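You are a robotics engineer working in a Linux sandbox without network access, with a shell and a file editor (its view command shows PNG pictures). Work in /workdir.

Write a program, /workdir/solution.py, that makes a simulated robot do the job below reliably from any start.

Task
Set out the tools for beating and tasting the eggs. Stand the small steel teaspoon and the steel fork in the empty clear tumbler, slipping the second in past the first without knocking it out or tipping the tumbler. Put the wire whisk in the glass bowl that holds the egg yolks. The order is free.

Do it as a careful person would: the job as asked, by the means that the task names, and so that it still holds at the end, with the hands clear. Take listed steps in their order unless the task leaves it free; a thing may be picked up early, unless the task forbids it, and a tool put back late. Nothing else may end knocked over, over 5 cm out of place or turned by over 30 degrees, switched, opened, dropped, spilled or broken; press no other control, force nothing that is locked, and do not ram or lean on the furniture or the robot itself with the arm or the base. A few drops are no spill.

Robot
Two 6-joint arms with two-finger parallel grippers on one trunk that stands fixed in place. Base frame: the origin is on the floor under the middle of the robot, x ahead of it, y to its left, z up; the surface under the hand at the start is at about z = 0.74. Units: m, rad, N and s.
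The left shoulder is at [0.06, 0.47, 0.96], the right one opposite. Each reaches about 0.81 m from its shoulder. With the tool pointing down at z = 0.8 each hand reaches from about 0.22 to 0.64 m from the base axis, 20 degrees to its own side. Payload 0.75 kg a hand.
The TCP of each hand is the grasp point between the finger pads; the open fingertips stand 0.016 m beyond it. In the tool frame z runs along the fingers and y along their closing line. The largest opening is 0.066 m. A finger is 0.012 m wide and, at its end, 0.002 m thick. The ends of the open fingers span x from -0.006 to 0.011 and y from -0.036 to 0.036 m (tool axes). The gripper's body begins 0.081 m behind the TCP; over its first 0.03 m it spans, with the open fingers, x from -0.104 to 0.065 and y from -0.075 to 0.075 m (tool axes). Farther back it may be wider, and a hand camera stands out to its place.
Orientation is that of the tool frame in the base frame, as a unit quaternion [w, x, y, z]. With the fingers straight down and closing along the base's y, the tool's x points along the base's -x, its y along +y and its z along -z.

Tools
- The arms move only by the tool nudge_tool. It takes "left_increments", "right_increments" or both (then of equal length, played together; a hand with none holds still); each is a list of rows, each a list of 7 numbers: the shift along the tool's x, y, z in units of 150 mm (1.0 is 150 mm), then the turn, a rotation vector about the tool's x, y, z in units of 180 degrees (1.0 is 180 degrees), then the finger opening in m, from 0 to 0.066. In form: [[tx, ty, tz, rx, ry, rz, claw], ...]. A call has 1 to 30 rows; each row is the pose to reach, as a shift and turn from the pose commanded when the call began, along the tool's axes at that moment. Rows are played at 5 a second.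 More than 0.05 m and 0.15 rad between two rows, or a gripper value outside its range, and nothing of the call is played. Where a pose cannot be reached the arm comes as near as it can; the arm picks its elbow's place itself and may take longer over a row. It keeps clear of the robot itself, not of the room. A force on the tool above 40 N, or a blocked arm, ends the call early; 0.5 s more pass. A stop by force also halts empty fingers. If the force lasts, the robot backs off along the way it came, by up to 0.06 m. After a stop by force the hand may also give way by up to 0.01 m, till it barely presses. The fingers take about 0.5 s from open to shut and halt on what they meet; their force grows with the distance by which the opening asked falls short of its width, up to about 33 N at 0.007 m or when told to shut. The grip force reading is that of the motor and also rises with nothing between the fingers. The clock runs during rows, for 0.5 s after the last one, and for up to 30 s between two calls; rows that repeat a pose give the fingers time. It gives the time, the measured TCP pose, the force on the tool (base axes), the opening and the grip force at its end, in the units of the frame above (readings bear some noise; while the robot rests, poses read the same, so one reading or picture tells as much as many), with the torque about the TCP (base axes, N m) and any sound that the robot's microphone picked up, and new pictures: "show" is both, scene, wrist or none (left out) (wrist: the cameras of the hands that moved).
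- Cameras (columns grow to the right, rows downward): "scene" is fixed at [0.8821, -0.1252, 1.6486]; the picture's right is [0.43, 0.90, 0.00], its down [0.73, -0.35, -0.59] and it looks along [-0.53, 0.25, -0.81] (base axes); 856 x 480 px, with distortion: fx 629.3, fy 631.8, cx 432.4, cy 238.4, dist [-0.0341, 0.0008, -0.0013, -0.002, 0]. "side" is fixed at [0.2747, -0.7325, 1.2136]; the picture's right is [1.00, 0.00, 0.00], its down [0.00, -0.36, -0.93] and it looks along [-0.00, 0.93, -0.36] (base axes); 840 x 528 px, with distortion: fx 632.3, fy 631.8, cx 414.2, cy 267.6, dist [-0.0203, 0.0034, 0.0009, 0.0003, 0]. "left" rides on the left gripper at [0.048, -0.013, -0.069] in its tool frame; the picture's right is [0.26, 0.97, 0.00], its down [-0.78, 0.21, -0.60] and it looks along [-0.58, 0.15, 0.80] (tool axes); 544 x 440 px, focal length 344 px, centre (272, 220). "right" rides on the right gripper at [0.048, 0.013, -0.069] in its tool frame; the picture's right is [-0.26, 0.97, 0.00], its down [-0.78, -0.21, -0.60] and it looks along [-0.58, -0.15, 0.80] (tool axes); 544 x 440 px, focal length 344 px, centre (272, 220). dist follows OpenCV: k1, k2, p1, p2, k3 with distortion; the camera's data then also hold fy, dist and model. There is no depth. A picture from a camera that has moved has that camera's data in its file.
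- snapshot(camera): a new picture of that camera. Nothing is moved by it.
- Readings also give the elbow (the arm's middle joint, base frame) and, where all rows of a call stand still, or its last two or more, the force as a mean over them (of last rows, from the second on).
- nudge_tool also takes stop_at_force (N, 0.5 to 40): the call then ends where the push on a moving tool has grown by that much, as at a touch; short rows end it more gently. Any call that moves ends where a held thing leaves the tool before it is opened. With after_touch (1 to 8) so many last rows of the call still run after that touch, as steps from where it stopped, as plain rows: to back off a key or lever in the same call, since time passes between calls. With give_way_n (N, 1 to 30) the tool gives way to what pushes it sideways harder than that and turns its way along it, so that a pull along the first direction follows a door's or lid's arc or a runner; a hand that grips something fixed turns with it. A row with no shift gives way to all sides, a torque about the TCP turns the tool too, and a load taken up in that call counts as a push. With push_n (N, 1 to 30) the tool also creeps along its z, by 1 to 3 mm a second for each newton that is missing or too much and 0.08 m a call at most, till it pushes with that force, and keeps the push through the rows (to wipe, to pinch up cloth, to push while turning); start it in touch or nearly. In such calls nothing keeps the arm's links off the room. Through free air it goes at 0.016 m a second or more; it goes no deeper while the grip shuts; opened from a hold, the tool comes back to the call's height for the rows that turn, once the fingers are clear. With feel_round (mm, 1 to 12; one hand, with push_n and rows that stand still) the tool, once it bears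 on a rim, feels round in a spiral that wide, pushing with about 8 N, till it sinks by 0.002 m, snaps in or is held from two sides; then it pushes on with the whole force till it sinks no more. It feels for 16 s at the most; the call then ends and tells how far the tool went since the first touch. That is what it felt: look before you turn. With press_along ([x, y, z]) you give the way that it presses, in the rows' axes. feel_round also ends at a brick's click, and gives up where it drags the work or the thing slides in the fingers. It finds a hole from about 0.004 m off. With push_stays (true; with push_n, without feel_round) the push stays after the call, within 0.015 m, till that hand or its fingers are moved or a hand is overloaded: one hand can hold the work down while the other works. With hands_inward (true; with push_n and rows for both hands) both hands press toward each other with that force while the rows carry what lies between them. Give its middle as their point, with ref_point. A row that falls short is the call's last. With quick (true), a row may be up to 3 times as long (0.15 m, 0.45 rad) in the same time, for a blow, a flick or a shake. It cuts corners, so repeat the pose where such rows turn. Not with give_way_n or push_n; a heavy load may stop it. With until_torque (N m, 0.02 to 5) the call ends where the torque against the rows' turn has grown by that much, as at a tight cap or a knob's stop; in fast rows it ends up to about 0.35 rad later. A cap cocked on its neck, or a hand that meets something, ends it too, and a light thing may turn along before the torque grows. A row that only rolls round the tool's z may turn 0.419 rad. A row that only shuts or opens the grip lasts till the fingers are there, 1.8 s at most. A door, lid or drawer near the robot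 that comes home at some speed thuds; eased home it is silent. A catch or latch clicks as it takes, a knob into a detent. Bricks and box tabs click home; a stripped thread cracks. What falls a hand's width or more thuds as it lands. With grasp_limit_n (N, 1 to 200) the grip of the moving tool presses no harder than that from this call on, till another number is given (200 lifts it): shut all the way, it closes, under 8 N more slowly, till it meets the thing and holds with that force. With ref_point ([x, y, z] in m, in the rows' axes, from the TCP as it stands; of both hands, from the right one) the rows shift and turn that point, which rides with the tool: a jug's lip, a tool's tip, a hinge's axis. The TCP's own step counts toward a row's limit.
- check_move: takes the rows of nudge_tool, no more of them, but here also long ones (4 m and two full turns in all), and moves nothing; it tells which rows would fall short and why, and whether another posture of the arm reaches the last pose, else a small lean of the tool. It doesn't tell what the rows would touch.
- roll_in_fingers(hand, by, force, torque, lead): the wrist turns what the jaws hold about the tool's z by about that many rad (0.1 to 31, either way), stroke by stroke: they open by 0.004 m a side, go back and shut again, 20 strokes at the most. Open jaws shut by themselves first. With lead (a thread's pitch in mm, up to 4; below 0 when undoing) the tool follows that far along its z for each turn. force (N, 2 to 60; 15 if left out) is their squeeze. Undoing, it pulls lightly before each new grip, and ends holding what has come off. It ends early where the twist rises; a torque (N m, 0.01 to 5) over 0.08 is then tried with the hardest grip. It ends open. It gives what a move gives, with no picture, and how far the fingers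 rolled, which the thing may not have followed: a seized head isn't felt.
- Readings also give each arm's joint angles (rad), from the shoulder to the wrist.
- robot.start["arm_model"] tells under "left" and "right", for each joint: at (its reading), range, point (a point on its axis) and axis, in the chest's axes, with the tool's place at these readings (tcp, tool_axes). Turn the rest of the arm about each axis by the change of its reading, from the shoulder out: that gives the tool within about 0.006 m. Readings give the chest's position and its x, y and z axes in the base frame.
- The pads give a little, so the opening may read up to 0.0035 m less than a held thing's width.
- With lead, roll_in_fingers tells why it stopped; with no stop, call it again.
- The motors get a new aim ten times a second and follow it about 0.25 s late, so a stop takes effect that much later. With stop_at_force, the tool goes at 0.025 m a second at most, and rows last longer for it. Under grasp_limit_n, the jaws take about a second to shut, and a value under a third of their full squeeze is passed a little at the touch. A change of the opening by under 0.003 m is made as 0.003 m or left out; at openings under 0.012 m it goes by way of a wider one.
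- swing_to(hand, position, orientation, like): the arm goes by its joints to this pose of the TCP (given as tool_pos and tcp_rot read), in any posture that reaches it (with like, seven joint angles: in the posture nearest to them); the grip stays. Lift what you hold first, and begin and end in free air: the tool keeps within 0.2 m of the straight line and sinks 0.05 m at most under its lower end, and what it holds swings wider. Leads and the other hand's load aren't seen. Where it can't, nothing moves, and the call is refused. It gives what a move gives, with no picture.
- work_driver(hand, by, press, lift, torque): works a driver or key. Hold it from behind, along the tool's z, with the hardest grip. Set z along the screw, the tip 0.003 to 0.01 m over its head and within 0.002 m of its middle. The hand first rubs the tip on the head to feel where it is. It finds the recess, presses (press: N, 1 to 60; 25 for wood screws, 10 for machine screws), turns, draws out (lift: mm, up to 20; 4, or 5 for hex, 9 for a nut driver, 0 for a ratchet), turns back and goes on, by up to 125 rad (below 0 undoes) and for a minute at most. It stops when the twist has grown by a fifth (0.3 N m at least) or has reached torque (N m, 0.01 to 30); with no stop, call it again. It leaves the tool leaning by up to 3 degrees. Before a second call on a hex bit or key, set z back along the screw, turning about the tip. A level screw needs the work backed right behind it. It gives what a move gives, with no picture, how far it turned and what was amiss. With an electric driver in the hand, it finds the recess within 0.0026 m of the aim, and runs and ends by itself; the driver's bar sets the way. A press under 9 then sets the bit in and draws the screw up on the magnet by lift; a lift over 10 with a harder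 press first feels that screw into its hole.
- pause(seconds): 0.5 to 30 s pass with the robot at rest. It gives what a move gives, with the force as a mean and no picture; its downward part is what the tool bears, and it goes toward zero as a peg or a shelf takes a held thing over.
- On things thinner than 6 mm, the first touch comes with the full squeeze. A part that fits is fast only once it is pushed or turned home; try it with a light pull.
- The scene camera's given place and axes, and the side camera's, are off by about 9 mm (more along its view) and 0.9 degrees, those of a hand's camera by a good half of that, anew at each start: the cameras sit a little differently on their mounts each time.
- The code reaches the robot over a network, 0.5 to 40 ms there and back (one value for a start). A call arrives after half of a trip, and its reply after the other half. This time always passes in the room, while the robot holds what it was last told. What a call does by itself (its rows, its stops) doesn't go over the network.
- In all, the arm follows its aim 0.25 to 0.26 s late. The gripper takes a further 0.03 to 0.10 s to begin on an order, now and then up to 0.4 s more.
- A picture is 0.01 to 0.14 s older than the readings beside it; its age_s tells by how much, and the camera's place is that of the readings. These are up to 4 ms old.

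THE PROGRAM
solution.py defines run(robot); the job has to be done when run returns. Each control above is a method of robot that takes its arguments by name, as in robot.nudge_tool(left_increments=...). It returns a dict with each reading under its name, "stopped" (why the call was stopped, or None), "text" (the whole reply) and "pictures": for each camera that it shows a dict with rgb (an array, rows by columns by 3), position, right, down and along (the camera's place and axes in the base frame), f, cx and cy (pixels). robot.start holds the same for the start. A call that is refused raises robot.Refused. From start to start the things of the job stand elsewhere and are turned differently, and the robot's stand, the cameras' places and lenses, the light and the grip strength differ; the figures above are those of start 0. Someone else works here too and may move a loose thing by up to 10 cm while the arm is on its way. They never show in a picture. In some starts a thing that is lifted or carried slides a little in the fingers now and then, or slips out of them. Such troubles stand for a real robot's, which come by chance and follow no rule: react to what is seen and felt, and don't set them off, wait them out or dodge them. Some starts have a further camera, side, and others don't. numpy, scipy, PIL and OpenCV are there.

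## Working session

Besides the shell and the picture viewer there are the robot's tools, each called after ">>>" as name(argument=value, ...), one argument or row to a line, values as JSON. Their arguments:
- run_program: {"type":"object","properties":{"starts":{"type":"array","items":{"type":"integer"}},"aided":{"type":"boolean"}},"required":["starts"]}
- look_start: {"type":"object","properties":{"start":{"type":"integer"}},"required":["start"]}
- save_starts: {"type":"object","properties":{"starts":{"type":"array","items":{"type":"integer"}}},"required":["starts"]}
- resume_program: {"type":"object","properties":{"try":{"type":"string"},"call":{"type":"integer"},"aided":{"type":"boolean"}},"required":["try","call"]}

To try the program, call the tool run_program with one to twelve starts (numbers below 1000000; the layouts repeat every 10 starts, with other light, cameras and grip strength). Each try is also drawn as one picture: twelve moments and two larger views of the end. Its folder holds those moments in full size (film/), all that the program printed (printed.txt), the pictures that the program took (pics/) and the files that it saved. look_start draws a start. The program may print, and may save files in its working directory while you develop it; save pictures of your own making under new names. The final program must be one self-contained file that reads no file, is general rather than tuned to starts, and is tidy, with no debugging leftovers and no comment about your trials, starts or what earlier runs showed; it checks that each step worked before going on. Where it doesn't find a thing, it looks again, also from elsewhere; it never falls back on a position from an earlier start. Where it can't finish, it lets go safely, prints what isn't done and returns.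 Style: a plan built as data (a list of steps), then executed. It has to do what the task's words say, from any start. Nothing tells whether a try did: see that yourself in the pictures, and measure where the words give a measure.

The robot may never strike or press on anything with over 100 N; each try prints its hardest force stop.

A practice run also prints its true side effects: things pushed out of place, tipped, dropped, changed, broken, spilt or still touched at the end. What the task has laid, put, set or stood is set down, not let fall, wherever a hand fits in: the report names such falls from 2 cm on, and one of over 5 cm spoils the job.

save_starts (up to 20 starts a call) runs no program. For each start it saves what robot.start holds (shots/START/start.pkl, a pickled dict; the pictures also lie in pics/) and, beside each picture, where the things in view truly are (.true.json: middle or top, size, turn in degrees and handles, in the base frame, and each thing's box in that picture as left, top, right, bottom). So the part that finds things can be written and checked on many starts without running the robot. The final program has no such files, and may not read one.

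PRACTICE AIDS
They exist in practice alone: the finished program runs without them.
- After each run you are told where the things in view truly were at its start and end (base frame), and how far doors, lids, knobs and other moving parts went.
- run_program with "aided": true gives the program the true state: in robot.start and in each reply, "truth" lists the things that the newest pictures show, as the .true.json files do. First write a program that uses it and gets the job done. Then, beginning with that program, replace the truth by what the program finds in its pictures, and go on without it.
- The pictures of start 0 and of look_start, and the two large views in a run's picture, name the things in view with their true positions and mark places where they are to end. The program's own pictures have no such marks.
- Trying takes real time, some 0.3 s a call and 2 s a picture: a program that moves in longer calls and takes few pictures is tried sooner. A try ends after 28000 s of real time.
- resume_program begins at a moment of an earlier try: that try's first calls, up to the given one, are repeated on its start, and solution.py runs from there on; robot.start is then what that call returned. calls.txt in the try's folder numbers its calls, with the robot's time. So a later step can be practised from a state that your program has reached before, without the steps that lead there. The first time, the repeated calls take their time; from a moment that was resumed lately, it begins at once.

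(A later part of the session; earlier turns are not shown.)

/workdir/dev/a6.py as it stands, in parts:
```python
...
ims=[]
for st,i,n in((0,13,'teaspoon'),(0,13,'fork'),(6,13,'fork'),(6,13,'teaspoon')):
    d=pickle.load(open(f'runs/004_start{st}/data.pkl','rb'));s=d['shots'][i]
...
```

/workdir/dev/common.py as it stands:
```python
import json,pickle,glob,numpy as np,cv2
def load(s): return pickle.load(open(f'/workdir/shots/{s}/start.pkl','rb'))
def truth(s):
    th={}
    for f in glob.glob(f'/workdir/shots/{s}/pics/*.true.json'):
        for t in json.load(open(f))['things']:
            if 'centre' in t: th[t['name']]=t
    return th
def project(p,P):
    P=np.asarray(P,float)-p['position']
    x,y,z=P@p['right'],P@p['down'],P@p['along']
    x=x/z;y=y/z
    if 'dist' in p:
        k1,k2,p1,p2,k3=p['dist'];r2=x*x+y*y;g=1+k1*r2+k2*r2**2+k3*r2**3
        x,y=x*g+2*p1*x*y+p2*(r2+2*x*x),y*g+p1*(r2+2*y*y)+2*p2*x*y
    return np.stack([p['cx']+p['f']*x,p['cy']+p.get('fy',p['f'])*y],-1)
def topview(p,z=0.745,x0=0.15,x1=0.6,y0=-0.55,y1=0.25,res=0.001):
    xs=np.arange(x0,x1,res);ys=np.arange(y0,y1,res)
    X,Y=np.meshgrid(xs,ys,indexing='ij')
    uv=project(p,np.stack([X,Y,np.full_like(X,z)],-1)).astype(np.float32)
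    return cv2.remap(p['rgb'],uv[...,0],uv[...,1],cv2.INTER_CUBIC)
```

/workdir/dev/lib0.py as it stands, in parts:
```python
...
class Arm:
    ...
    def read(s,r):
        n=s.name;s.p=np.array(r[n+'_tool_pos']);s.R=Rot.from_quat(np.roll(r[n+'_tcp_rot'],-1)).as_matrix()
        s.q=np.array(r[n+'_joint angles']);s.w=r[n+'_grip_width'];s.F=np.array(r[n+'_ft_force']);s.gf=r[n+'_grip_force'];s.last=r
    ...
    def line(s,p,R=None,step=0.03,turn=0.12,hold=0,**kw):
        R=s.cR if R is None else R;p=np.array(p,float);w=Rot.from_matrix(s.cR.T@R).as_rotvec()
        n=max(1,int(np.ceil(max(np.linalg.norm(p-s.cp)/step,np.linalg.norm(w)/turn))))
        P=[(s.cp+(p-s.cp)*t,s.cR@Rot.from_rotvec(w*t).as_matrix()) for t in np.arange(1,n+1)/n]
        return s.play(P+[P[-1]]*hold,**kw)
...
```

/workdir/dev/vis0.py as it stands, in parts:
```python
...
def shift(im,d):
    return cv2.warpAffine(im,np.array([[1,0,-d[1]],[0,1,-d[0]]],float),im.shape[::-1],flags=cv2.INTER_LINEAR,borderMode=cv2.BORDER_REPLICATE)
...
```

View /workdir/pics/v.png

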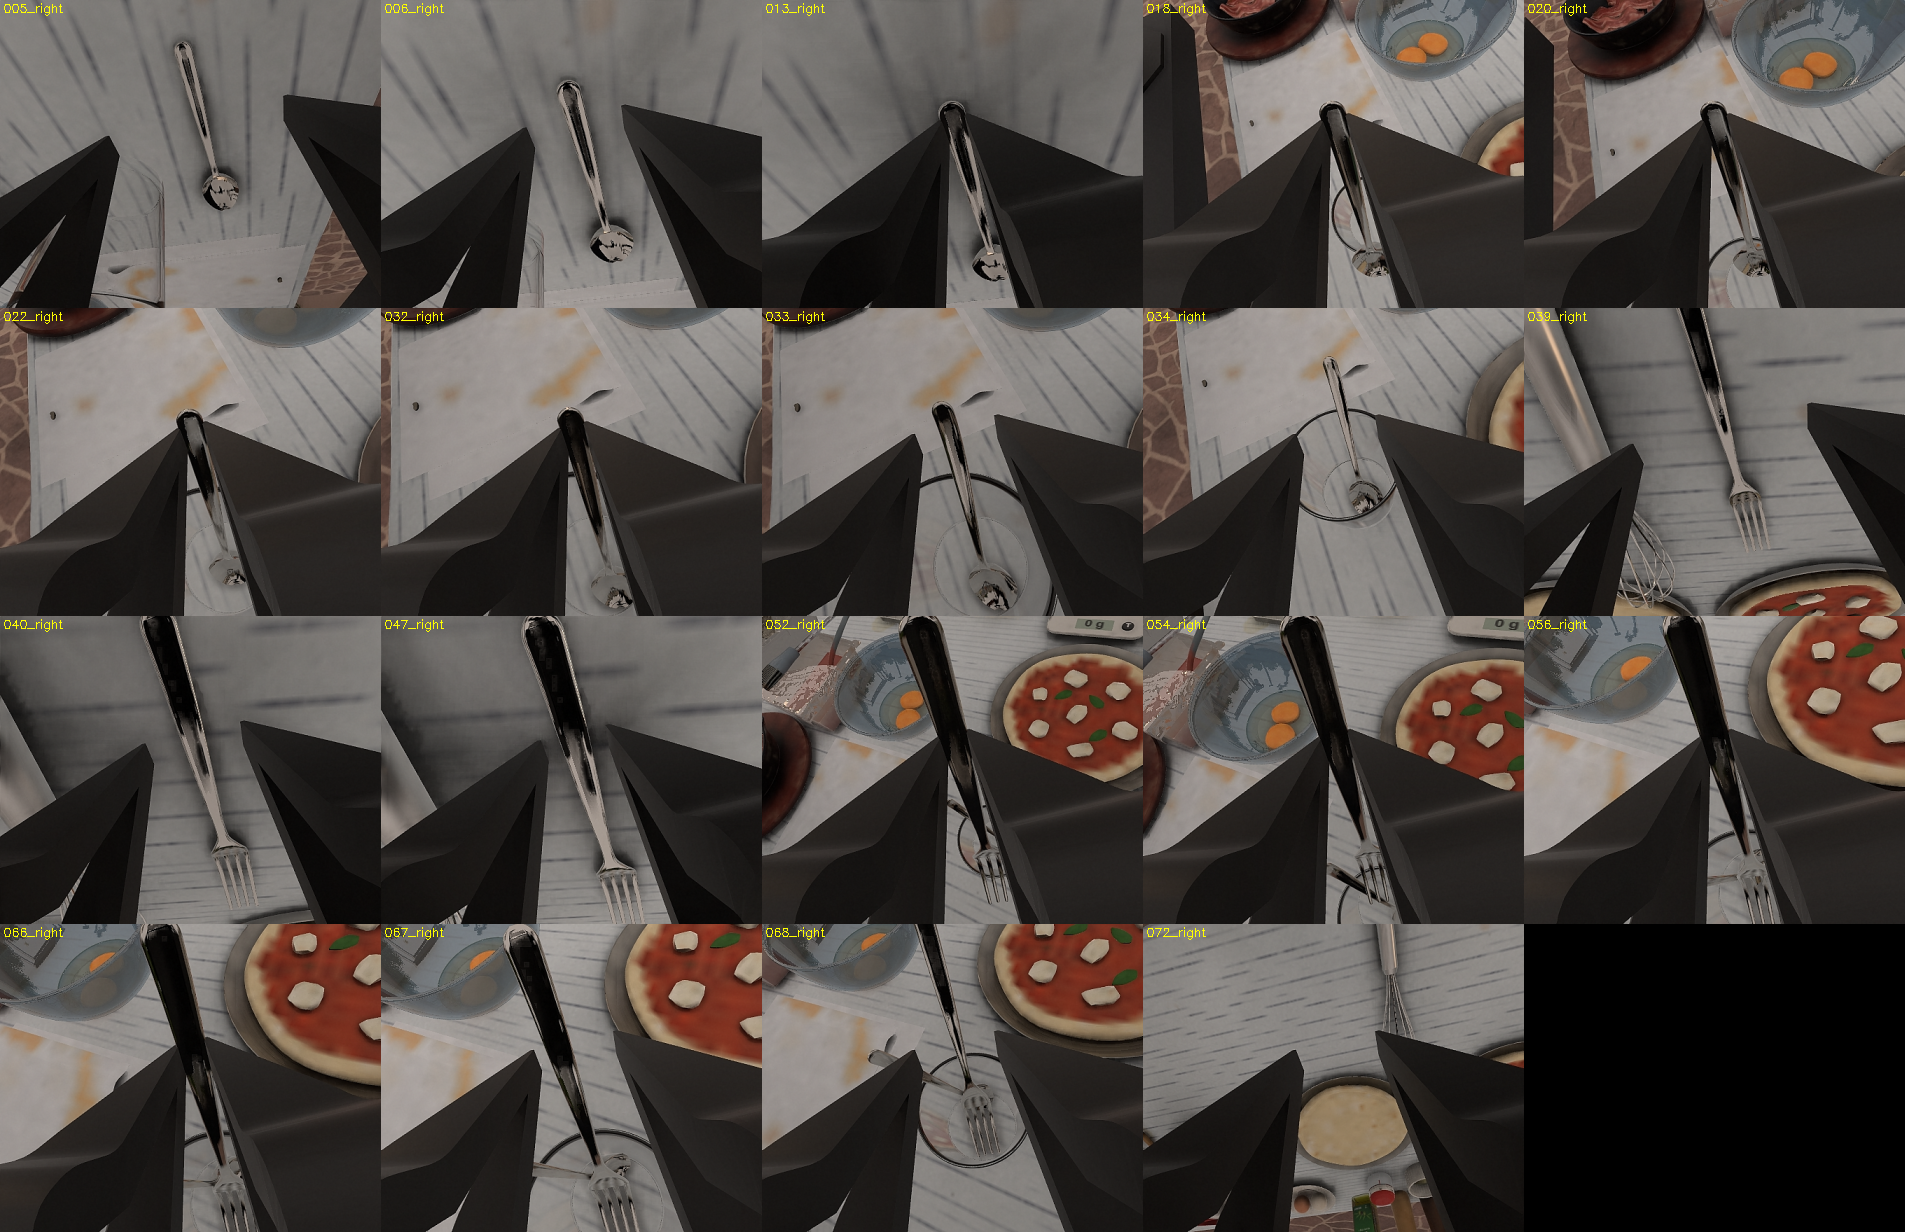

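View /workdir/pics/m1.png

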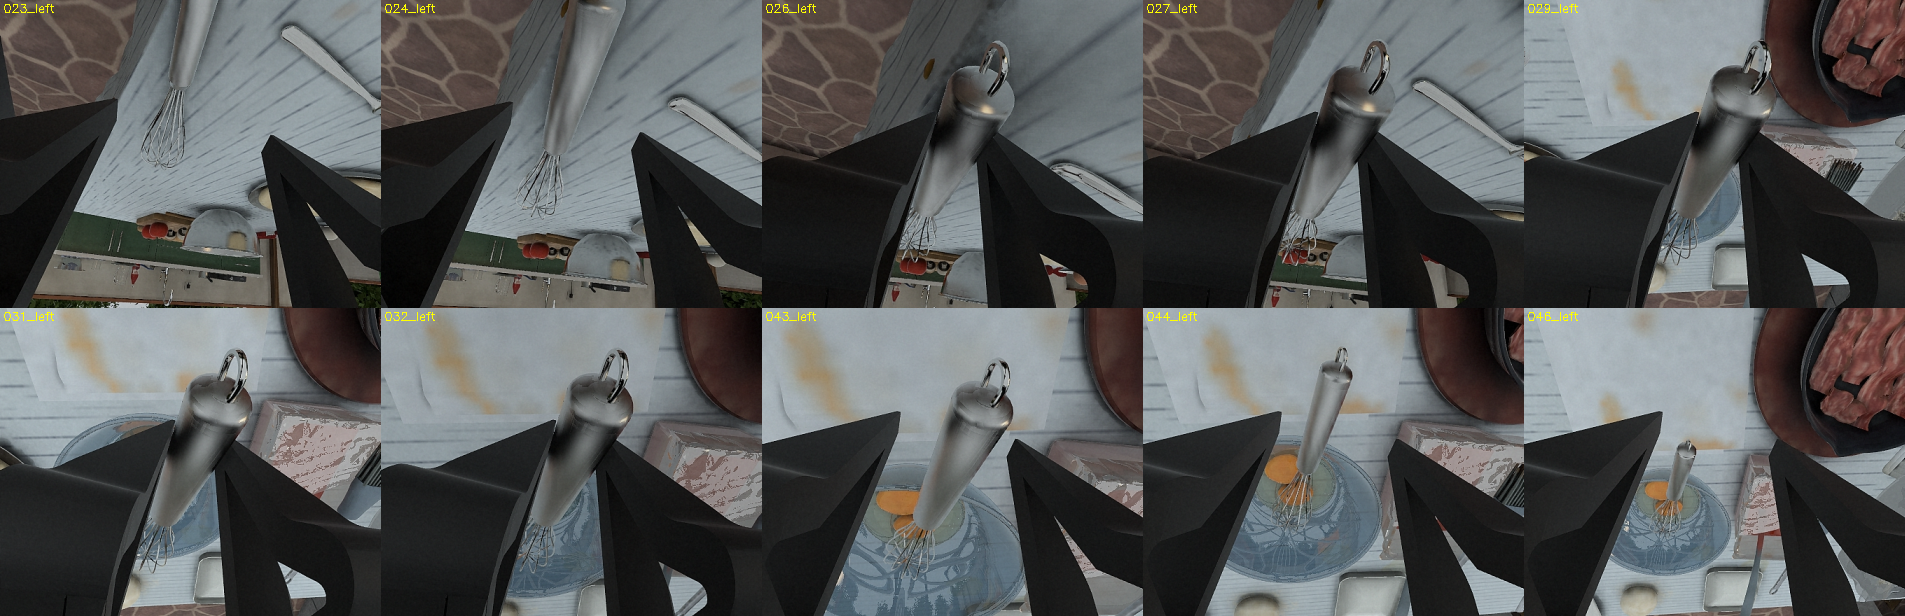

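```bash
cd /workdir && cat > dev/a7.py <<'E'
import cv2,numpy as np
ims=[]
for f in('005','006','033','013'):
    im=cv2.imread(f'runs/003_start0/pics/{f}_right.png');im=(255*(im/255.)**0.5).astype(np.uint8)
    im=cv2.resize(im,None,fx=1.75,fy=1.75,interpolation=cv2.INTER_CUBIC)
    for k in range(0,544,50):
        cv2.line(im,(int(k*1.75),0),(int(k*1.75),770),(0,200,200),1);cv2.putText(im,str(k),(int(k*1.75)+2,12),0,0.4,(0,255,255))
        cv2.line(im,(0,int(k*1.75)),(952,int(k*1.75)),(0,200,200),1);cv2.putText(im,str(k),(2,int(k*1.75)-2),0,0.4,(0,255,255))
    ims.append(im)
cv2.imwrite('pics/v.png',np.vstack([np.hstack(ims[:2]),np.hstack(ims[2:])]))
E
python3 dev/a7.py; cat runs/003_start0/pics/005_right.json; grep -n "w=" runs/003_start0/printed.txt | cut -c1-200 | head -20
```

```text
{"position": [0.3208, -0.059, 0.8762], "right": [-0.9852, 0.1707, 0.0178], "down": [0.1389, 0.7318, 0.6672], "along": [0.1009, 0.6597, -0.7446], "f": 344.3, "cx": 272.0, "cy": 220.0, "age_s": 0.046}1:[4] t=7.4 right settle: p=[ 0.3292 -0.0035  0.8119] p-cmd=[ 0.4535  3.188  10.3913] rot=[ 0.9 -0.7  0.2] F=[3.1 5.5 5.3] w=0.066 gf=0.0 q=[ 1.03  0.76  0.    1.24  0.06  1.06 -0.65] stop=None
2:[5] t=8.4 right low: p=[ 0.33   -0.0039  0.7687] p-cmd=[0.8302 3.132  9.137 ] rot=[ 0.6 -0.8  0.2] F=[-2.   0.   4.7] w=0.036 gf=0.0 q=[ 1.03  0.84  0.    1.24  0.06  1.   -0.66] stop=None
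3:[10] t=13.1 right touched: p=[ 0.3302 -0.0047  0.7571] p-cmd=[ 1.0302  2.332  12.537 ] rot=[ 0.5 -0.4 -0.1] F=[ -8.3 -15.5  12.9] w=0.0357 gf=0.0 q=[ 1.02  0.87  0.    1.24  0.06  0.98 -0.66] stop=N
4:[11] t=14.6 right shut: p=[ 0.334  -0.0048  0.7568] p-cmd=[ 4.8302  2.232  12.237 ] rot=[ 0.7 -0.9 -0.1] F=[ -9.5 -17.8  10.2] w=0.0082 gf=32.7 q=[ 1.02  0.87  0.    1.23  0.06  0.97 -0.66] stop=Non
7:[14] t=23.1 right over: p=[0.3736 0.0793 1.0017] p-cmd=[ -0.6046   3.2766 -18.4127] rot=[-1.5  0.7  0.8] F=[16.5 20.7  0.3] w=0.0082 gf=32.8 q=[0.9  0.54 0.   1.25 0.82 0.73 1.58] stop=None
8:[15] t=24.4 right over: p=[0.3999 0.0736 1.0066] p-cmd=[ -0.4985   3.776  -18.4759] rot=[-1.5  1.   0.7] F=[15.5 19.6 -1.3] w=0.0082 gf=32.5 q=[0.88 0.52 0.   1.32 0.96 0.56 1.98] stop=None
10:[17] t=26.3 right mouth: p=[0.4139 0.1309 0.9682] p-cmd=[ 2.4653 -0.2249 11.0481] rot=[ 0.4 -0.6  0.1] F=[4.1 3.7 5. ] w=0.0082 gf=32.4 q=[0.93 0.74 0.   1.09 0.96 0.49 1.99] stop=None
12:[19] t=29.3 right in: p=[0.4072 0.1116 0.885 ] p-cmd=[-1.7809  3.5399 10.9963] rot=[ 1.  -0.4  0.6] F=[2.6 4.3 3.9] w=0.0082 gf=32.8 q=[0.91 0.8  0.   1.27 1.39 0.43 1.51] stop=None
15:[27] t=36.9 right no touch: p=[0.4099 0.1101 0.8633] p-cmd=[ 0.9191  2.0399 13.2963] rot=[ 0.9 -0.7  0.1] F=[-1.5 -2.5  6.9] w=0.0082 gf=33.3 q=[0.91 0.83 0.   1.28 1.5  0.41 1.4 ] stop=None
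16:[28] t=37.6 right down: p=[0.4099 0.1102 0.8633] p-cmd=[ 0.9191  2.1399 13.2963] rot=[ 1.  -0.6  0.1] F=[-2.9 -3.1  7.4] w=0.0082 gf=32.9 q=[0.91 0.83 0.   1.28 1.5  0.41 1.4 ] stop=None
19:[29] t=39.6 right open: p=[0.41   0.1106 0.8636] p-cmd=[ 1.0191  2.5399 13.5963] rot=[ 1.1 -0.7  0.1] F=[ 1.5  2.5 -0.3] w=0.0301 gf=0.2 q=[0.91 0.83 0.   1.28 1.51 0.41 1.38] stop=None
23:[30] t=40.8 right back: p=[0.3968 0.0512 0.9007] p-cmd=[ -1.5896   2.2188 -15.3247] rot=[-0.8  0.7 -0. ] F=[11.6 14.2 -7.9] w=0.0301 gf=0.0 q=[0.86 0.61 0.   1.56 1.49 0.46 1.37] stop=None
27:[34] t=48.0 right settle: p=[ 0.296  -0.0959  0.8107] p-cmd=[0.5701 4.0865 8.8913] rot=[ 0.9 -0.5 -0.1] F=[2.1 2.8 6.4] w=0.066 gf=0.1 q=[ 1.04  0.5   0.    1.74 -0.09  0.85  0.88] stop=None
28:[35] t=48.9 right low: p=[ 0.2952 -0.096   0.7702] p-cmd=[-0.7449  5.1798  9.137 ] rot=[ 0.8 -0.7  0.2] F=[2.3 4.6 4.9] w=0.036 gf=0.1 q=[ 1.04  0.58  0.    1.76 -0.1   0.74  0.89] stop=None
29:[40] t=53.6 right touched: p=[ 0.2955 -0.0974  0.7572] p-cmd=[-0.4449  3.7798 11.137 ] rot=[ 0.7 -0.6  0.1] F=[-5.1 -5.5 15.1] w=0.0364 gf=0.8 q=[ 1.04  0.61  0.    1.76 -0.1   0.72  0.9 ] stop=Non
30:[41] t=54.3 right shut: p=[ 0.2983 -0.1031  0.7571] p-cmd=[ 2.3551 -1.9202 11.037 ] rot=[-0.1 -0.6 -0.4] F=[-0.4 -1.3 -0.7] w=0.0247 gf=0.1 q=[ 1.03  0.61  0.    1.77 -0.11  0.73  0.9 ] stop=stoppe
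34:[44] t=62.6 right over: p=[0.4034 0.0393 1.0301] p-cmd=[-1.2435 -3.4203  0.0402] rot=[-0.2  0.6 -0.2] F=[ -6.2 -17.2  -2.1] w=0.0092 gf=33.3 q=[ 1.14  0.49  0.    1.22 -0.75  0.85 -1.48] stop=None
35:[45] t=64.1 right over: p=[0.4044 0.0792 1.0416] p-cmd=[-0.8985 -3.5543 -1.5837] rot=[-0.3  0.9 -0.3] F=[ -9.3 -22.4  -3.4] w=0.0092 gf=33.0 q=[ 1.17  0.55  0.    1.17 -0.9   0.73 -2.01] stop=None
37:[47] t=66.0 right mouth: p=[0.4576 0.1152 0.9818] p-cmd=[-3.32    0.6915  1.6326] rot=[-0.4  0.5  0.3] F=[ -5.3 -10.2   2.5] w=0.0092 gf=32.3 q=[ 1.11  0.82  0.    0.9  -0.89  0.66 -2.06] stop=None
39:[49] t=69.1 right in: p=[0.4431 0.1035 0.9034] p-cmd=[ 2.4426 -0.517   5.8653] rot=[ 0.2  0.1 -0.3] F=[2.2 3.9 4.3] w=0.0092 gf=33.1 q=[ 1.13  0.84  0.    1.12 -1.2   0.56 -1.66] stop=None
```

View /workdir/pics/v.png

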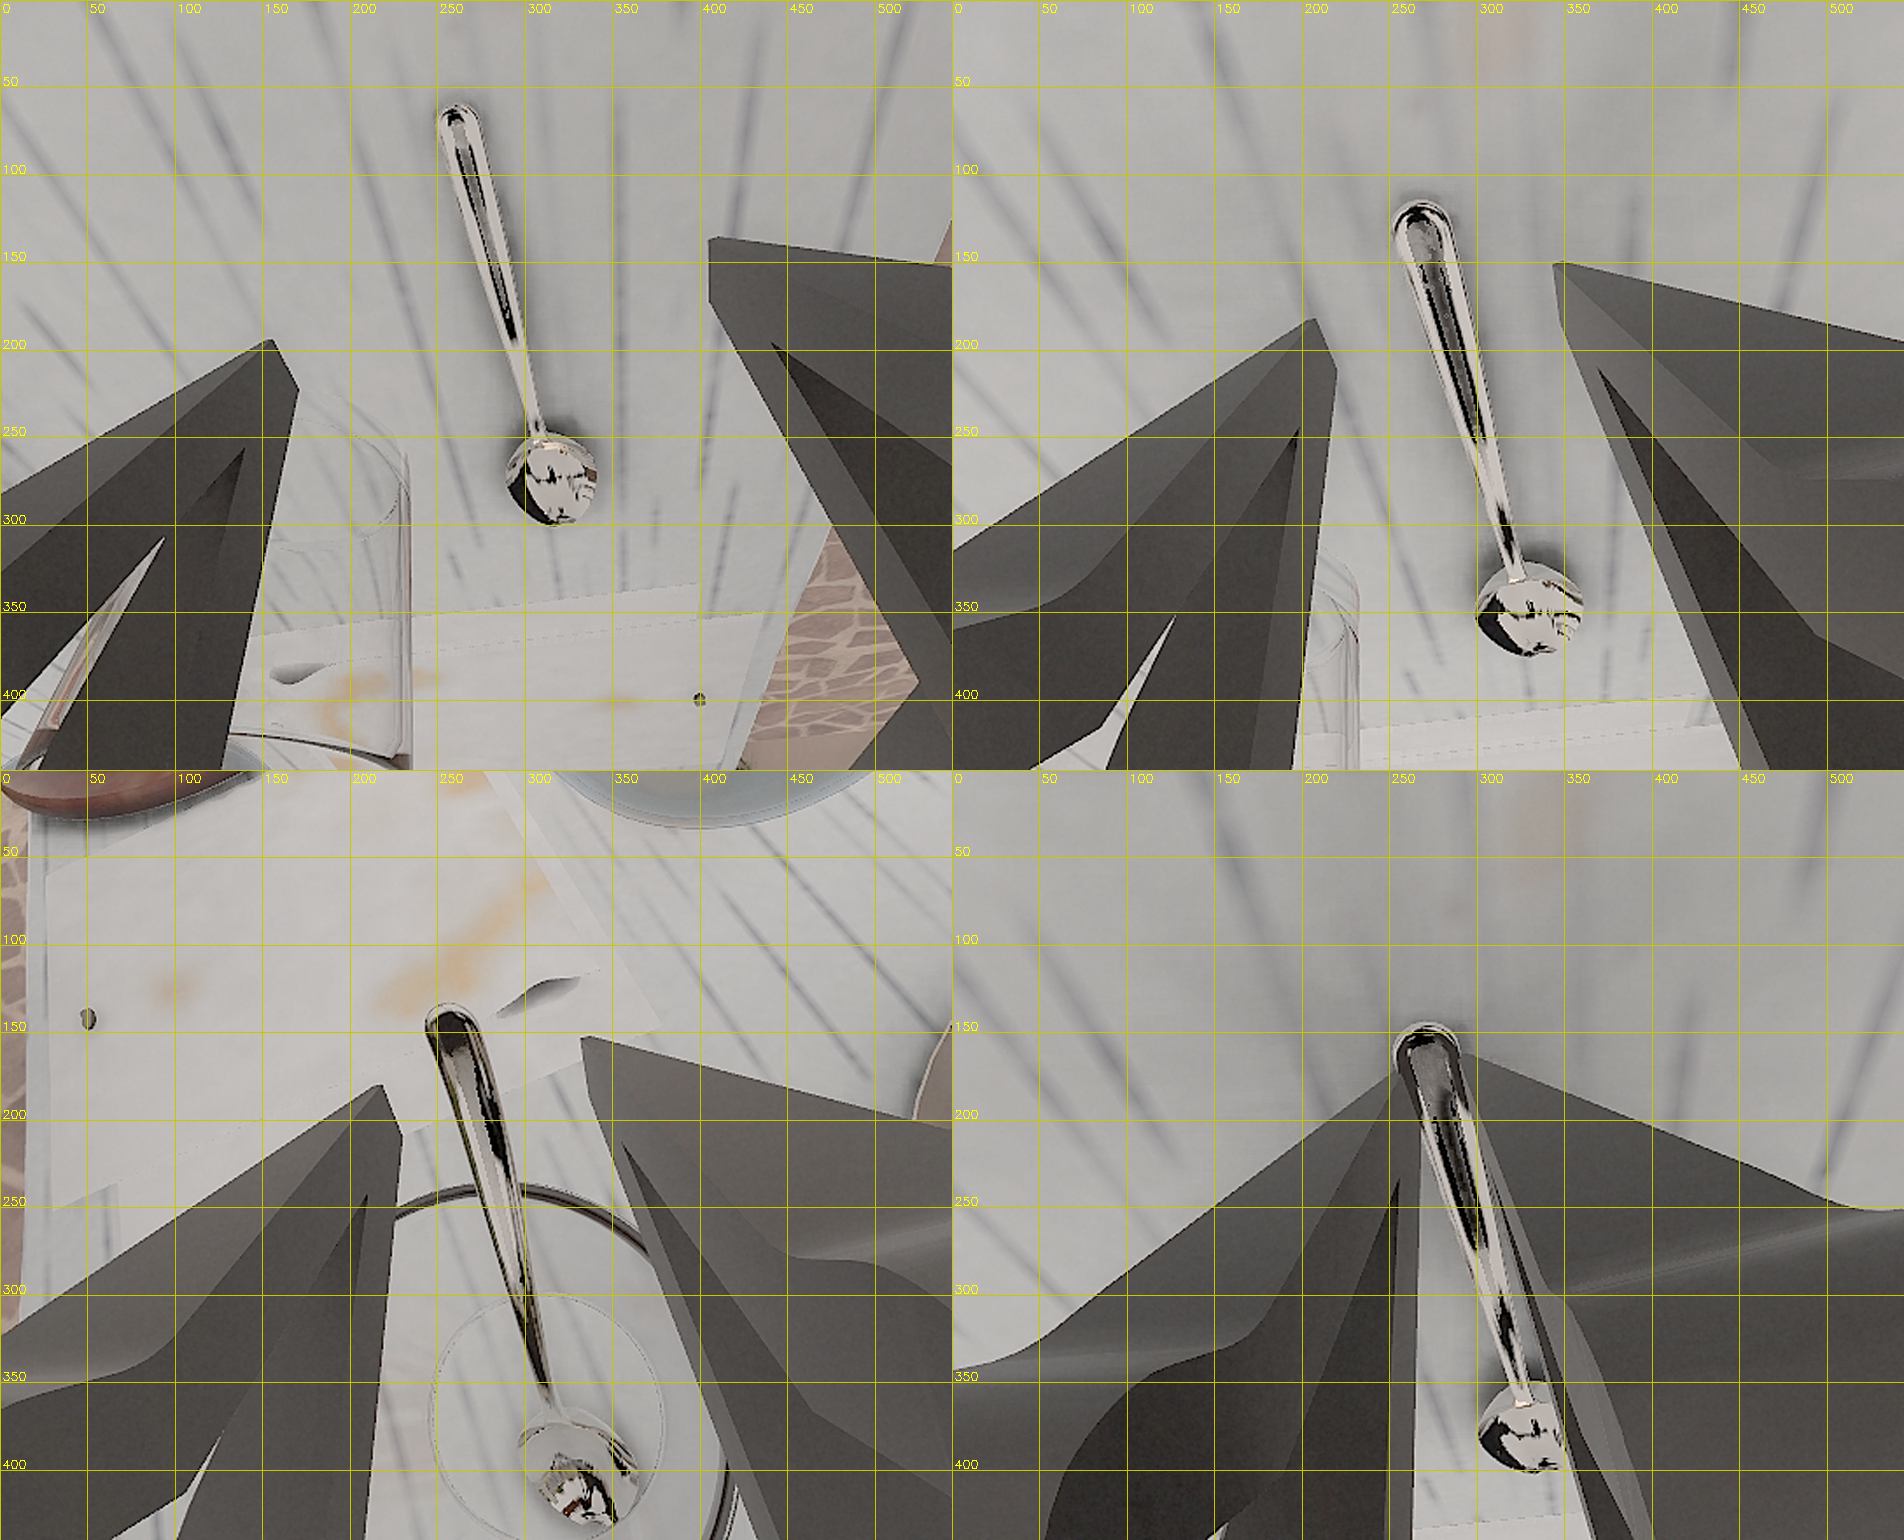

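```bash
cd /workdir && cat > dev/a8.py <<'E'
import sys;sys.path.insert(0,'dev')
from common import *
from scipy.optimize import least_squares
from scipy.spatial.transform import Rotation as Rot
st=load(0);p=st['pictures']['right'];R=Rot.from_quat(np.roll(st['right_tcp_rot'],-1)).as_matrix()
pos=R.T@(np.array(p['position'])-st['right_tool_pos']);M=R.T@np.stack([p['right'],p['down'],p['along']],1);print(pos,M.T,p['f'])
for s in range(1,6):
    st=load(s);p2=st['pictures']['right'];R=Rot.from_quat(np.roll(st['right_tcp_rot'],-1)).as_matrix()
    print((R.T@(np.array(p2['position'])-st['right_tool_pos'])).round(4),(R.T@p2['along']).round(3),p2['f'],p2['cx'],p2.get('dist'),p2['rgb'].shape)
def pr(P,d): q=(P-pos-d)@M;return q[:2]/q[2]*p['f']+[272,220]
tips={(0.066,-1):((156,194),(170,223)),(0.066,1):((405,137),(405,172)),(0.036,-1):((207,182),(219,211)),(0.036,1):((343,150),(347,184))}
outer={(0.066,-1):(0,282),(0.066,1):(544,153),(0.036,-1):(0,315),(0.036,1):(544,195),(0.0082,-1):(40,329),(0.0082,1):(500,243)}
inner={(0.066,-1):(127,440),(0.066,1):(525,390),(0.036,-1):(194,440),(0.036,1):(450,440),(0.0082,-1):(263,440),(0.0082,1):(365,440)}
def dl(a,b,q): t=(b-a)/np.linalg.norm(b-a);e=q-a;return t[0]*e[1]-t[1]*e[0]
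def res(x):
    d=x[:3];r=[]
    F=lambda w,s,X,Y,Z:pr(np.array([X,s*(w/2+Y),Z]),d)
    for (w,s),(B,C) in tips.items(): r+=[*(F(w,s,x[3],0,0.016)-B),*(F(w,s,-x[3],0,0.016)-C)]
    for (w,s),q in outer.items(): r.append(dl(F(w,s,x[3],0.0015,0.016),F(w,s,x[4],x[5],-0.035),q))
    for (w,s),q in inner.items(): r.append(dl(F(w,s,-x[3],0,0.016),F(w,s,x[6],x[7],-0.035),q))
    return np.array(r)
so=least_squares(res,[0,0,0,0.006,0.015,0.03,-0.015,0],x_scale=0.001);print(so.x.round(4),so.fun.round(1))
E
python3 dev/a8.py
```

```text
[ 0.04781479  0.01197042 -0.06906298] [[-0.25673078  0.96656157 -0.00143866]
 [-0.77451973 -0.20656053 -0.5978221 ]
 [-0.5781145  -0.15237101  0.80163198]] 344.3
[ 0.0473  0.0131 -0.0687] [-0.578 -0.153  0.802] 344.3 272.0 None (440, 544, 3)
[ 0.0471  0.0123 -0.0688] [-0.576 -0.153  0.803] 344.3 272.0 None (440, 544, 3)
[ 0.0472  0.0131 -0.0689] [-0.577 -0.155  0.802] 344.3 272.0 None (440, 544, 3)
[ 0.0471  0.0134 -0.0687] [-0.576 -0.155  0.803] 344.3 272.0 None (440, 544, 3)
[ 0.0474  0.0127 -0.069 ] [-0.577 -0.151  0.802] 344.3 272.0 None (440, 544, 3)
[-0.002  -0.0012  0.0058  0.0049  0.0162  0.024  -0.0224  0.0049] [-1.1  1.4  0.3  0.1 -2.1 -0.6 -0.7 -1.  -0.5  1.1  0.2  1.2 -1.5  1.
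 -0.4 -0.2  1.6  2.5  0.1  1.5  0.9 -0.5  0.1  0.8  0.8  0.6  0.3 -0.5]
```

```bash
mkdir -p /workdir/src && cd /workdir && cat > src/10_base.py <<'E'
"""Stand the teaspoon and the fork in the tumbler, and put the whisk in the bowl of yolks."""
from dataclasses import dataclass, replace
from itertools import product

import cv2
import numpy as np
from scipy.optimize import least_squares
from scipy.spatial.transform import Rotation

# ---------------------------------------------------------------- geometry

TABLE = 0.74
UP = np.array([0.0, 0.0, 1.0])
rad = np.radians


def unit(v):
    return v / np.linalg.norm(v, axis=-1, keepdims=True)


def heading(angle):
    return np.stack([np.cos(angle), np.sin(angle), np.zeros_like(angle)], -1)


def bearing(v):
    return np.arctan2(v[..., 1], v[..., 0])


def wrap(angle):
    return (angle + np.pi) % (2 * np.pi) - np.pi


def apart(a, b):
    """Distance seen from above."""
    return np.linalg.norm((np.asarray(a)[..., :2] - np.asarray(b)[..., :2]), axis=-1)


def turn(axis, angle):
    """Rotation matrices about x (0), y (1) or z (2)."""
    i, j = (axis + 1) % 3, (axis + 2) % 3
    R = np.zeros(np.shape(angle) + (3, 3))
    R[..., axis, axis] = 1
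    R[..., i, i] = R[..., j, j] = np.cos(angle)
    R[..., j, i] = np.sin(angle)
    R[..., i, j] = -R[..., j, i]
    return R


@dataclass
class Pose:
    """A place and its axes; both may be stacks of them."""
    p: np.ndarray
    R: np.ndarray

    def __matmul__(self, other):
        return Pose(self.p + (self.R @ other.p[..., None])[..., 0], self.R @ other.R)

    def __add__(self, shift):
        return Pose(self.p + shift, self.R)

    def inverse(self):
        Rt = self.R.swapaxes(-1, -2)
        return Pose(-(Rt @ self.p[..., None])[..., 0], Rt)

    def place(self, points):
        return self.p[..., None, :] + points @ self.R.swapaxes(-1, -2)

    def angle_to(self, other):
        return np.arccos(np.clip(((self.R * other.R).sum((-1, -2)) - 1) / 2, -1, 1))


# ---------------------------------------------------------------- the things of the job

class Utensil:
    """A steel tool. Its frame lies on the table under its middle, with x toward its head.

    The outline gives, in mm: distance from the tip, height, half width, half thickness.
    """

    def __init__(self, name, wires, outline):
        self.name = name
        self.outline = np.array(outline) / 1000
        self.length = self.outline[-1, 0]
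        along = np.linspace(0.003, self.length - 0.003, 30)
        self.along = np.r_[along, -0.005, self.length + 0.005]
        inside = np.r_[along, 0.008, self.length - 0.008]
        self.spine = self.point(self.along)
        self.wide, self.thick = (np.interp(inside, *self.outline.T[[0, k]]) for k in (2, 3))
        self.wiry = self.along < wires

    def point(self, along):
        height = np.interp(along, *self.outline.T[:2])
        return np.stack([self.length / 2 - along, np.zeros_like(height), height], -1)


TEASPOON = Utensil("teaspoon", -1, [
    (0, 9, 2, 1), (4, 9, 8, 2), (11, 8, 12.5, 4), (22, 7, 14.5, 6), (33, 9, 12.5, 5),
    (40, 11, 8, 3), (46, 13, 2.5, 1), (55, 12.5, 2, 1), (100, 5, 4, 1), (115, 2.7, 4.5, 1),
    (135, 1.5, 4.3, 1), (140, 1.5, 2, 1)])
FORK = Utensil("fork", 0.046, [
    (0, 21, 11, 1), (20, 7, 12, 1), (38, 1.5, 12.5, 1), (48, 2, 12.5, 1), (60, 5, 11, 1),
    (70, 9, 7, 1), (83, 12.5, 3, 1.3), (95, 12, 3, 1.3), (125, 7.5, 4.3, 1.3),
    (150, 4.5, 5.2, 1.3), (180, 2, 5.7, 1.3), (195, 2, 4, 1.3)])
WHISK = Utensil("whisk", 0.15, [
    (0, 29, 5, 5), (5, 29, 12, 12), (15, 28, 21, 21), (40, 26.5, 28, 28), (70, 24.5, 25, 25),
    (100, 22.5, 18, 18), (130, 20.5, 11, 11), (170, 17.5, 5, 5), (176, 17, 10.5, 10.5),
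    (277, 10.5, 10.5, 10.5), (280, 10.5, 4, 4), (289, 10, 3, 3)])
E
cat > src/20_vision.py <<'E'

# ---------------------------------------------------------------- seeing

RANDOM = np.random.default_rng(0)
# A finger's edges as its own camera sees them: tool x, y outward from the pad, z.
FINGER_EDGE = np.array([[0.016, 0.024, -0.035], [0.005, 0.0015, 0.016],
                        [-0.005, 0.0, 0.016], [-0.022, 0.005, -0.035]])


def climb(score, guess, spread, tries=300, rounds=7):
    """Maximise score over parameter rows by drawing ever closer round the best ones."""
    best = np.atleast_2d(guess)
    step = np.array(spread, float)
    for _ in range(rounds):
        drawn = best[RANDOM.integers(len(best), size=tries)] + RANDOM.normal(size=(tries, len(step))) * step
        drawn[:len(best)] = best
        value = score(drawn)
        best = drawn[np.argsort(-value)[:12]]
        step = 0.35 * step + 0.35 * np.minimum(best.std(0), step)
    return best[0], value.max()


class View:
    """One picture with its camera."""

    def __init__(self, picture):
        self.eye = np.array(picture["position"], float)
        axes = np.stack([picture["right"], picture["down"], picture["along"]], 1)
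        self.R = Rotation.from_matrix(axes).as_matrix()
        self.focal = np.array([picture["f"], picture.get("fy", picture["f"])])
        self.centre = np.array([picture["cx"], picture["cy"]]) - 0.5
        self.lens = picture.get("dist")
        light = np.log(picture["rgb"].astype(np.float32) + 8)
        self.grey = light.mean(2)
        self.warmth = cv2.GaussianBlur(light[..., 0] - light[..., 1:].mean(2), (0, 0), 0.8)
        self.yellow = light[..., 1] - light[..., 2]
        self.clear = np.ones_like(self.grey)

    def project(self, points):
        q = (points - self.eye) @ self.R
        uv = np.clip(q[..., :2] / np.maximum(q[..., 2:], 0.005), -2, 2)
        if self.lens is not None:
            k1, k2, p1, p2, k3 = self.lens
            r2 = (uv * uv).sum(-1, keepdims=True)
            skew = uv[..., :1] * p2 + uv[..., 1:] * p1
            uv = uv * (1 + r2 * (k1 + r2 * (k2 + r2 * k3)) + 2 * skew) + r2 * [p2, p1]
        return uv * self.focal + self.centre

    def sample(self, image, uv):
        flat = uv.reshape(-1, 2).astype(np.float32)
        rows = np.resize(flat, (len(flat) // 1000 + 1, 1000, 2))
        return cv2.remap(image, rows, None, cv2.INTER_LINEAR).ravel()[:len(flat)].reshape(uv.shape[:-1])

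    def pixel(self, point):
        """What one pixel spans at that place."""
        return np.linalg.norm(point - self.eye, axis=-1) / self.focal[0]

    def finger_edges(self, tool, opening, shift=np.zeros(3)):
        corners = [(FINGER_EDGE + [0, opening / 2, 0]) * [1, side, 1] for side in (-1, 1)]
        return self.project(tool.place(np.array(corners) - shift[..., None, None, :]))

    def hide_fingers(self, tool, opening):
        for a, b, c, d in self.finger_edges(tool, opening):
            outer, inner = b + 2000 * unit(a - b), c + 2000 * unit(d - c)
            wedge = np.array([outer, b, c, inner, outer + inner - b]).astype(np.int32)
            cv2.fillPoly(self.clear, [wedge], 0)
            cv2.polylines(self.clear, [wedge], True, 0, 5)

    def mount_error(self, tool, opening):
        """How far the hand's camera sits from its given place, told by the dark fingers."""
        grey = cv2.GaussianBlur(self.grey, (0, 0), 1.5)

        def contrast(shifts):
            edge = self.finger_edges(tool, opening, shifts)
            start, way = edge[:, :, :-1], np.diff(edge, axis=2)
            reach = np.array([[-1.0, -0.65], [0.2, 0.8], [0.0, 0.4]]) + [[2.0], [0], [0]] * np.array([1.0, 1.0]) * [[1], [1], [1]]
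            part = np.linspace([0.6, 0.2, 0.02], [0.98, 0.8, 0.4], 8).T[..., None]
            spots = start[..., None, :] + way[..., None, :] * part
            out = (unit(way)[..., ::-1] * [[[1, -1]], [[-1, 1]]])[..., None, :]
            steps = [self.sample(grey, spots + out * d) - self.sample(grey, spots - out * d) for d in (2, 6)]
            return np.clip(steps, 0, 1).mean((0, 2, 3, 4))

        return climb(contrast, np.zeros(3), [0.004] * 3, 500)


def steel_match(view, thing, poses, slack=0.0):
    """How well the picture shows the utensil at each pose, from 0 to 1.

    Steel is warmer in hue than the table beside it, or much darker, or brighter than its shadow.
    """
    spine = poses.place(thing.spine)
    across = unit(np.cross(poses.R[:, None, :, 0], spine - view.eye))
    share = across @ poses.R
    half = np.hypot(thing.wide * share[..., 1], thing.thick * share[..., 2])
    beside = half + np.maximum(0.0015, 2 * view.pixel(spine)) + slack
    middle = view.project(spine)
    step = (view.project(spine + across * 0.005) - middle) / 0.005
    offsets = np.array([-beside, beside] + [half * k for k in (-0.8, -0.4, 0, 0.4, 0.8)])
    uv = middle + offsets[..., None] * step
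    grey, warmth = view.sample(view.grey, uv), view.sample(view.warmth, uv)
    seen = view.sample(view.clear, uv[:2]).min(0) > 0.99
    warm = (warmth[2:] - warmth[:2].max(0)) / 0.035
    dark = (grey[:2].min(0) - grey[2:] - 0.15) / 0.4
    bright = (grey[2:] - grey[:2].max(0)) / 0.25
    cue = np.clip(np.maximum(np.maximum(warm, dark), bright), 0, 1)
    cue = np.where(thing.wiry, 0.5 * (cue.max(0) + cue.mean(0)), cue.mean(0))
    cue *= seen * np.clip(2 - abs(warmth[:2].mean(0) - view.table) / 0.06, 0, 1)
    body, ends = cue[:, :-2].sum(1), cue[:, -2:].sum(1)
    return (body - 1.5 * ends) / np.maximum(seen[:, :-2].sum(1) * 0.8 + 6, 20)


def lying(rows):
    """Poses on the table from rows of x, y, yaw and height."""
    rows = np.asarray(rows, float)
    return Pose(rows[..., [0, 1, 3]], turn(2, rows[..., 2]))


def lying_candidates(view, thing, low, high, count=6):
    """The best places for a utensil within a rectangle of the table, as (score, pose)."""
    x, y = np.meshgrid(*(np.arange(a, b, 0.002) for a, b in zip(low, high)), indexing="ij")
    spots = np.stack([x, y, np.full_like(x, TABLE + 0.009)], -1)
    uv = view.project(spots)
    grey, warmth, seen = (view.sample(image, uv) for image in (view.grey, view.warmth, view.clear))
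    view.table = np.median(warmth[(seen > 0.99) & (grey >= np.median(grey[seen > 0.99]))])
    def local(im, gain):
        return cv2.medianBlur(np.clip(im * gain, 0, 255).astype(np.uint8), 25) / gain
    around = local(warmth - view.table + 0.25, 500) - 0.25
    cue = np.maximum((warmth - view.table - around) / 0.035, (local(grey, 40) - grey - 0.25) / 0.4)
    cue = cv2.GaussianBlur(np.clip(cue, 0, 1) * (seen > 0.99) * (abs(around) < 0.08), (0, 0), 1.0)
    cue[::2] = cue[:, ::2] = 0
    order = np.argsort(-cue, axis=None)[:600]
    seeds = spots.reshape(-1, 3)[order]
    anchor = thing.length * 0.25
    found = []
    for yaw in rad(np.arange(0, 360, 4)):
        rows = np.c_[(seeds + heading(yaw) * anchor)[:, :2], np.full((len(seeds), 2), [yaw, TABLE])]
        found.append(np.c_[steel_match(view, thing, lying(rows), 0.002), rows])
    found = np.concatenate(found)
    result = []
    for _ in range(count):
        row = found[found[:, 0].argmax(), 1:]
        found[(apart(found[:, 1:3], row) < 0.03) & (abs(wrap(found[:, 3] - row[2])) < 0.4), 0] = -1
        row, score = climb(lambda rows: steel_match(view, thing, lying(rows)), row, [0.004, 0.004, 0.04, 0.003], 200, 6)
        result.append((score, row))
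    return sorted(result, key=lambda c: -c[0])
E
cat > dev/t1.py <<'E'
import sys,time;sys.path.insert(0,'dev')
from common import load,truth
exec(open('src/10_base.py').read()+open('src/20_vision.py').read())
np.set_printoptions(precision=3,suppress=True,linewidth=170)
cam=sys.argv[1]
for s in map(int,sys.argv[2:]):
    v=View(load(s)['pictures'][cam]);th=truth(s);t0=time.time();line=f'{s:2d} '
    for T in(TEASPOON,FORK,WHISK):
        c=lying_candidates(v,T,(0.18,-0.55),(0.56,0.22));t=th[T.name]
        ok=[apart(r,t['centre'])<0.05 and abs(wrap(r[2]-rad(t['yaw'])))<0.2 for _,r in c]
        def who(r):
            for n in('teaspoon','fork','whisk'):
                d=r[:2]-th[n]['centre'][:2];u=heading(rad(th[n]['yaw']))[:2]
                if abs(d@u)<0.17 and abs(d[0]*u[1]-d[1]*u[0])<0.035 and abs(np.sin(r[2]-rad(th[n]['yaw'])))<0.3: return n[0]
            return '-'
        g=[x for x,o in zip(c,ok) if o];b=[x for x,o in zip(c,ok) if not o]
        line+=f"| {T.name[:4]} "+(f"{g[0][0]:.2f} e={(g[0][1][[0,1,3]]-[*t['centre'][:2],0.74])*1000//1} {np.degrees(wrap(g[0][1][2]-rad(t['yaw']))):.0f}" if g else 'MISS')+' / '+' '.join(f'{x[0]:.2f}{who(x[1])}' for x in b[:3])+' '
    print(line,f'{time.time()-t0:.1f}s')
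E
python3 dev/t1.py scene $(seq 0 19)
```

```text
 0 | teas 0.93 e=[-22.  24.   0.] -1 / 0.88f 0.85w 0.85w | fork 0.95 e=[-23.  23.   2.] -1 / 0.78w 0.75w 0.72w | whis 0.78 e=[-20.  22.   7.] 0 / 0.67w 0.54w 0.54f  4.9s
 1 | teas 0.92 e=[-18.  -3.  -5.] -0 / 0.87f 0.86f 0.85f | fork 0.91 e=[-13.  -3.  -3.] 0 / 0.77f 0.74t 0.63w | whis 0.70 e=[-15.  -5.   0.] 1 / 0.60w 0.56f 0.56w  4.3s
 2 | teas 0.83 e=[ 27. -13.  -3.] 1 / 0.87f 0.85f 0.76f | fork 0.88 e=[21. -6. -8.] -0 / 0.67w 0.66w 0.65f | whis 0.65 e=[26. 12. -1.] 2 / 0.63- 0.58t 0.58-  4.3s
 3 | teas 0.88 e=[ 9.  9. -2.] 0 / 0.84f 0.81f 0.72w | fork 0.86 e=[ 1.  8. -9.] 0 / 0.67t 0.66w 0.59f | whis 0.70 e=[10. 10. -7.] -0 / 0.51f 0.50f 0.50f  4.5s
 4 | teas 0.79 e=[-22.  24.  -1.] 0 / 0.82f 0.80f 0.68f | fork 0.85 e=[-21.  21.  -2.] -1 / 0.62- 0.57f 0.55f | whis 0.57 e=[-14.  16.   3.] 1 / 0.61- 0.52- 0.52f  4.8s
 5 | teas 0.93 e=[ -1. -14.  -4.] 2 / 0.90f 0.85f 0.84f | fork 0.95 e=[  0. -14.  -5.] 1 / 0.71w 0.71w 0.68t | whis 0.81 e=[  0. -15.   2.] 2 / 0.57f 0.57f 0.54f  4.5s
 6 | teas 0.93 e=[ 20. -11.   3.] -1 / 0.88f 0.82w 0.81w | fork 0.96 e=[ 18. -10.   0.] -1 / 0.77w 0.74w 0.66w | whis 0.78 e=[ 13.  -6. -11.] 1 / 0.69w 0.63w 0.60w  4.4s
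 7 | teas 0.92 e=[17. -2. -2.] 1 / 0.86f 0.82f 0.77w | fork 0.91 e=[18. -2. -3.] -1 / 0.68w 0.66t 0.62f | whis 0.69 e=[23. -3. -1.] 2 / 0.55f 0.53f 0.48f  4.9s
 8 | teas 0.86 e=[ -4. -13.  -2.] 1 / 0.88f 0.86f 0.79w | fork 0.88 e=[  0. -16.   0.] -1 / 0.70w 0.70w 0.70w | whis 0.70 e=[ -5. -14.  -6.] 1 / 0.72w 0.67w 0.66w  5.2s
 9 | teas 0.84 e=[ 32. -14.  -8.] 1 / 0.87f 0.82f 0.76f | fork 0.95 e=[ 29. -11.  -5.] -1 / 0.68w 0.67w 0.67w | whis 0.68 e=[ 29. -11.  -5.] 0 / 0.60f 0.59w 0.54w  4.3s
10 | teas 0.63 e=[ -5. -31.  -5.] 2 / 0.82- 0.72- 0.65- | fork 0.64 e=[  1. -25.   4.] 4 / 0.65- 0.59- 0.57- | whis 0.59 e=[ -5. -46.  -7.] 7 / 0.55- 0.54f 0.53-  4.3s
11 | teas 0.91 e=[-9. -6. -2.] -0 / 0.92f 0.87f 0.87f | fork 0.91 e=[-13.  -4.  -8.] 1 / 0.77f 0.71w 0.67w | whis 0.70 e=[-14.  -3.  -6.] -1 / 0.62w 0.62w 0.58f  4.6s
12 | teas 0.94 e=[-8. -2.  5.] 0 / 0.87t 0.85t 0.83t | fork 0.95 e=[-8. -4.  3.] -0 / 0.69t 0.69w 0.67t | whis 0.75 e=[-9. -7.  4.] 1 / 0.67w 0.64t 0.64w  4.2s
13 | teas 0.92 e=[-7. -9.  4.] 0 / 0.86f 0.83f 0.80f | fork 0.89 e=[-6. -8.  4.] 1 / 0.74t 0.69w 0.62f | whis 0.79 e=[ -7. -10.   2.] 0 / 0.53f 0.52f 0.49f  4.2s
14 | teas 0.91 e=[-22.  12.   0.] 0 / 0.89f 0.84f 0.69w | fork 0.90 e=[-18.  12.  -1.] -0 / 0.65w 0.62t 0.61w | whis 0.69 e=[12. -6. -3.] -2 / 0.62w 0.59- 0.53f  4.4s
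15 | teas 0.94 e=[15.  3. -7.] 2 / 0.91f 0.88f 0.86f | fork 0.97 e=[19.  2. -6.] 1 / 0.75f 0.72f 0.68t | whis 0.64 e=[22.  2.  0.] 1 / 0.58f 0.56f 0.54f  4.9s
16 | teas 0.83 e=[ 5. -9.  4.] 0 / 0.80f 0.79f 0.75w | fork 0.86 e=[ 3. -6. -2.] -0 / 0.66w 0.66t 0.61f | whis 0.69 e=[ 3. -3. -4.] -1 / 0.62- 0.58- 0.53w  4.4s
17 | teas 0.88 e=[12.  2. -3.] 2 / 0.82f 0.70f 0.65w | fork 0.84 e=[  9.   2. -10.] 1 / 0.66t 0.61w 0.60w | whis 0.66 e=[16.  2. -5.] 1 / 0.53- 0.48f 0.47f  4.0s
18 | teas 0.91 e=[-3. 22.  3.] 1 / 0.87w 0.83t 0.82f | fork 0.87 e=[-6. 20. -5.] 1 / 0.78w 0.76w 0.70t | whis 0.66 e=[ 0. 19. -6.] 2 / 0.52t 0.52t 0.51f  4.0s
19 | teas MISS / 0.85f 0.85f 0.79w | fork 0.90 e=[14.  9. -5.] -1 / 0.76w 0.75w 0.64w | whis 0.69 e=[12.  1.  1.] 1 / 0.66w 0.64- 0.59-  4.0s
```

```bash
cd /workdir && cat > dev/a9.py <<'E'
import sys;sys.path.insert(0,'dev')
from common import *
rows=[]
for s in map(int,sys.argv[1:]):
    p=load(s)['pictures']['scene'];im=topview(p,0.75,0.2,0.56,-0.52,0.2,0.001);L=np.log(im.astype(np.float32)+8)
    W=cv2.GaussianBlur(L[...,0]-L[...,1:].mean(2),(0,0),1.2);W-=np.median(W);G=L.mean(2);G-=np.median(G)
    f=lambda a:cv2.cvtColor(np.clip(a,0,255).astype(np.uint8),cv2.COLOR_GRAY2BGR)
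    rows.append(np.hstack([im[...,::-1],f(100+W*1500),f(150+G*200)]));print(s,p['position'],p['f'])
cv2.imwrite('pics/v.png',np.vstack(rows))
E
python3 dev/a9.py 10 4 19 2
```

```text
10 [0.825  0.7391 1.4038] 484.9
4 [ 1.0572 -0.3989  1.4667] 629.3
19 [ 0.3926 -0.8662  1.5071] 491.1
2 [ 0.9295 -0.5492  1.5872] 629.3
```

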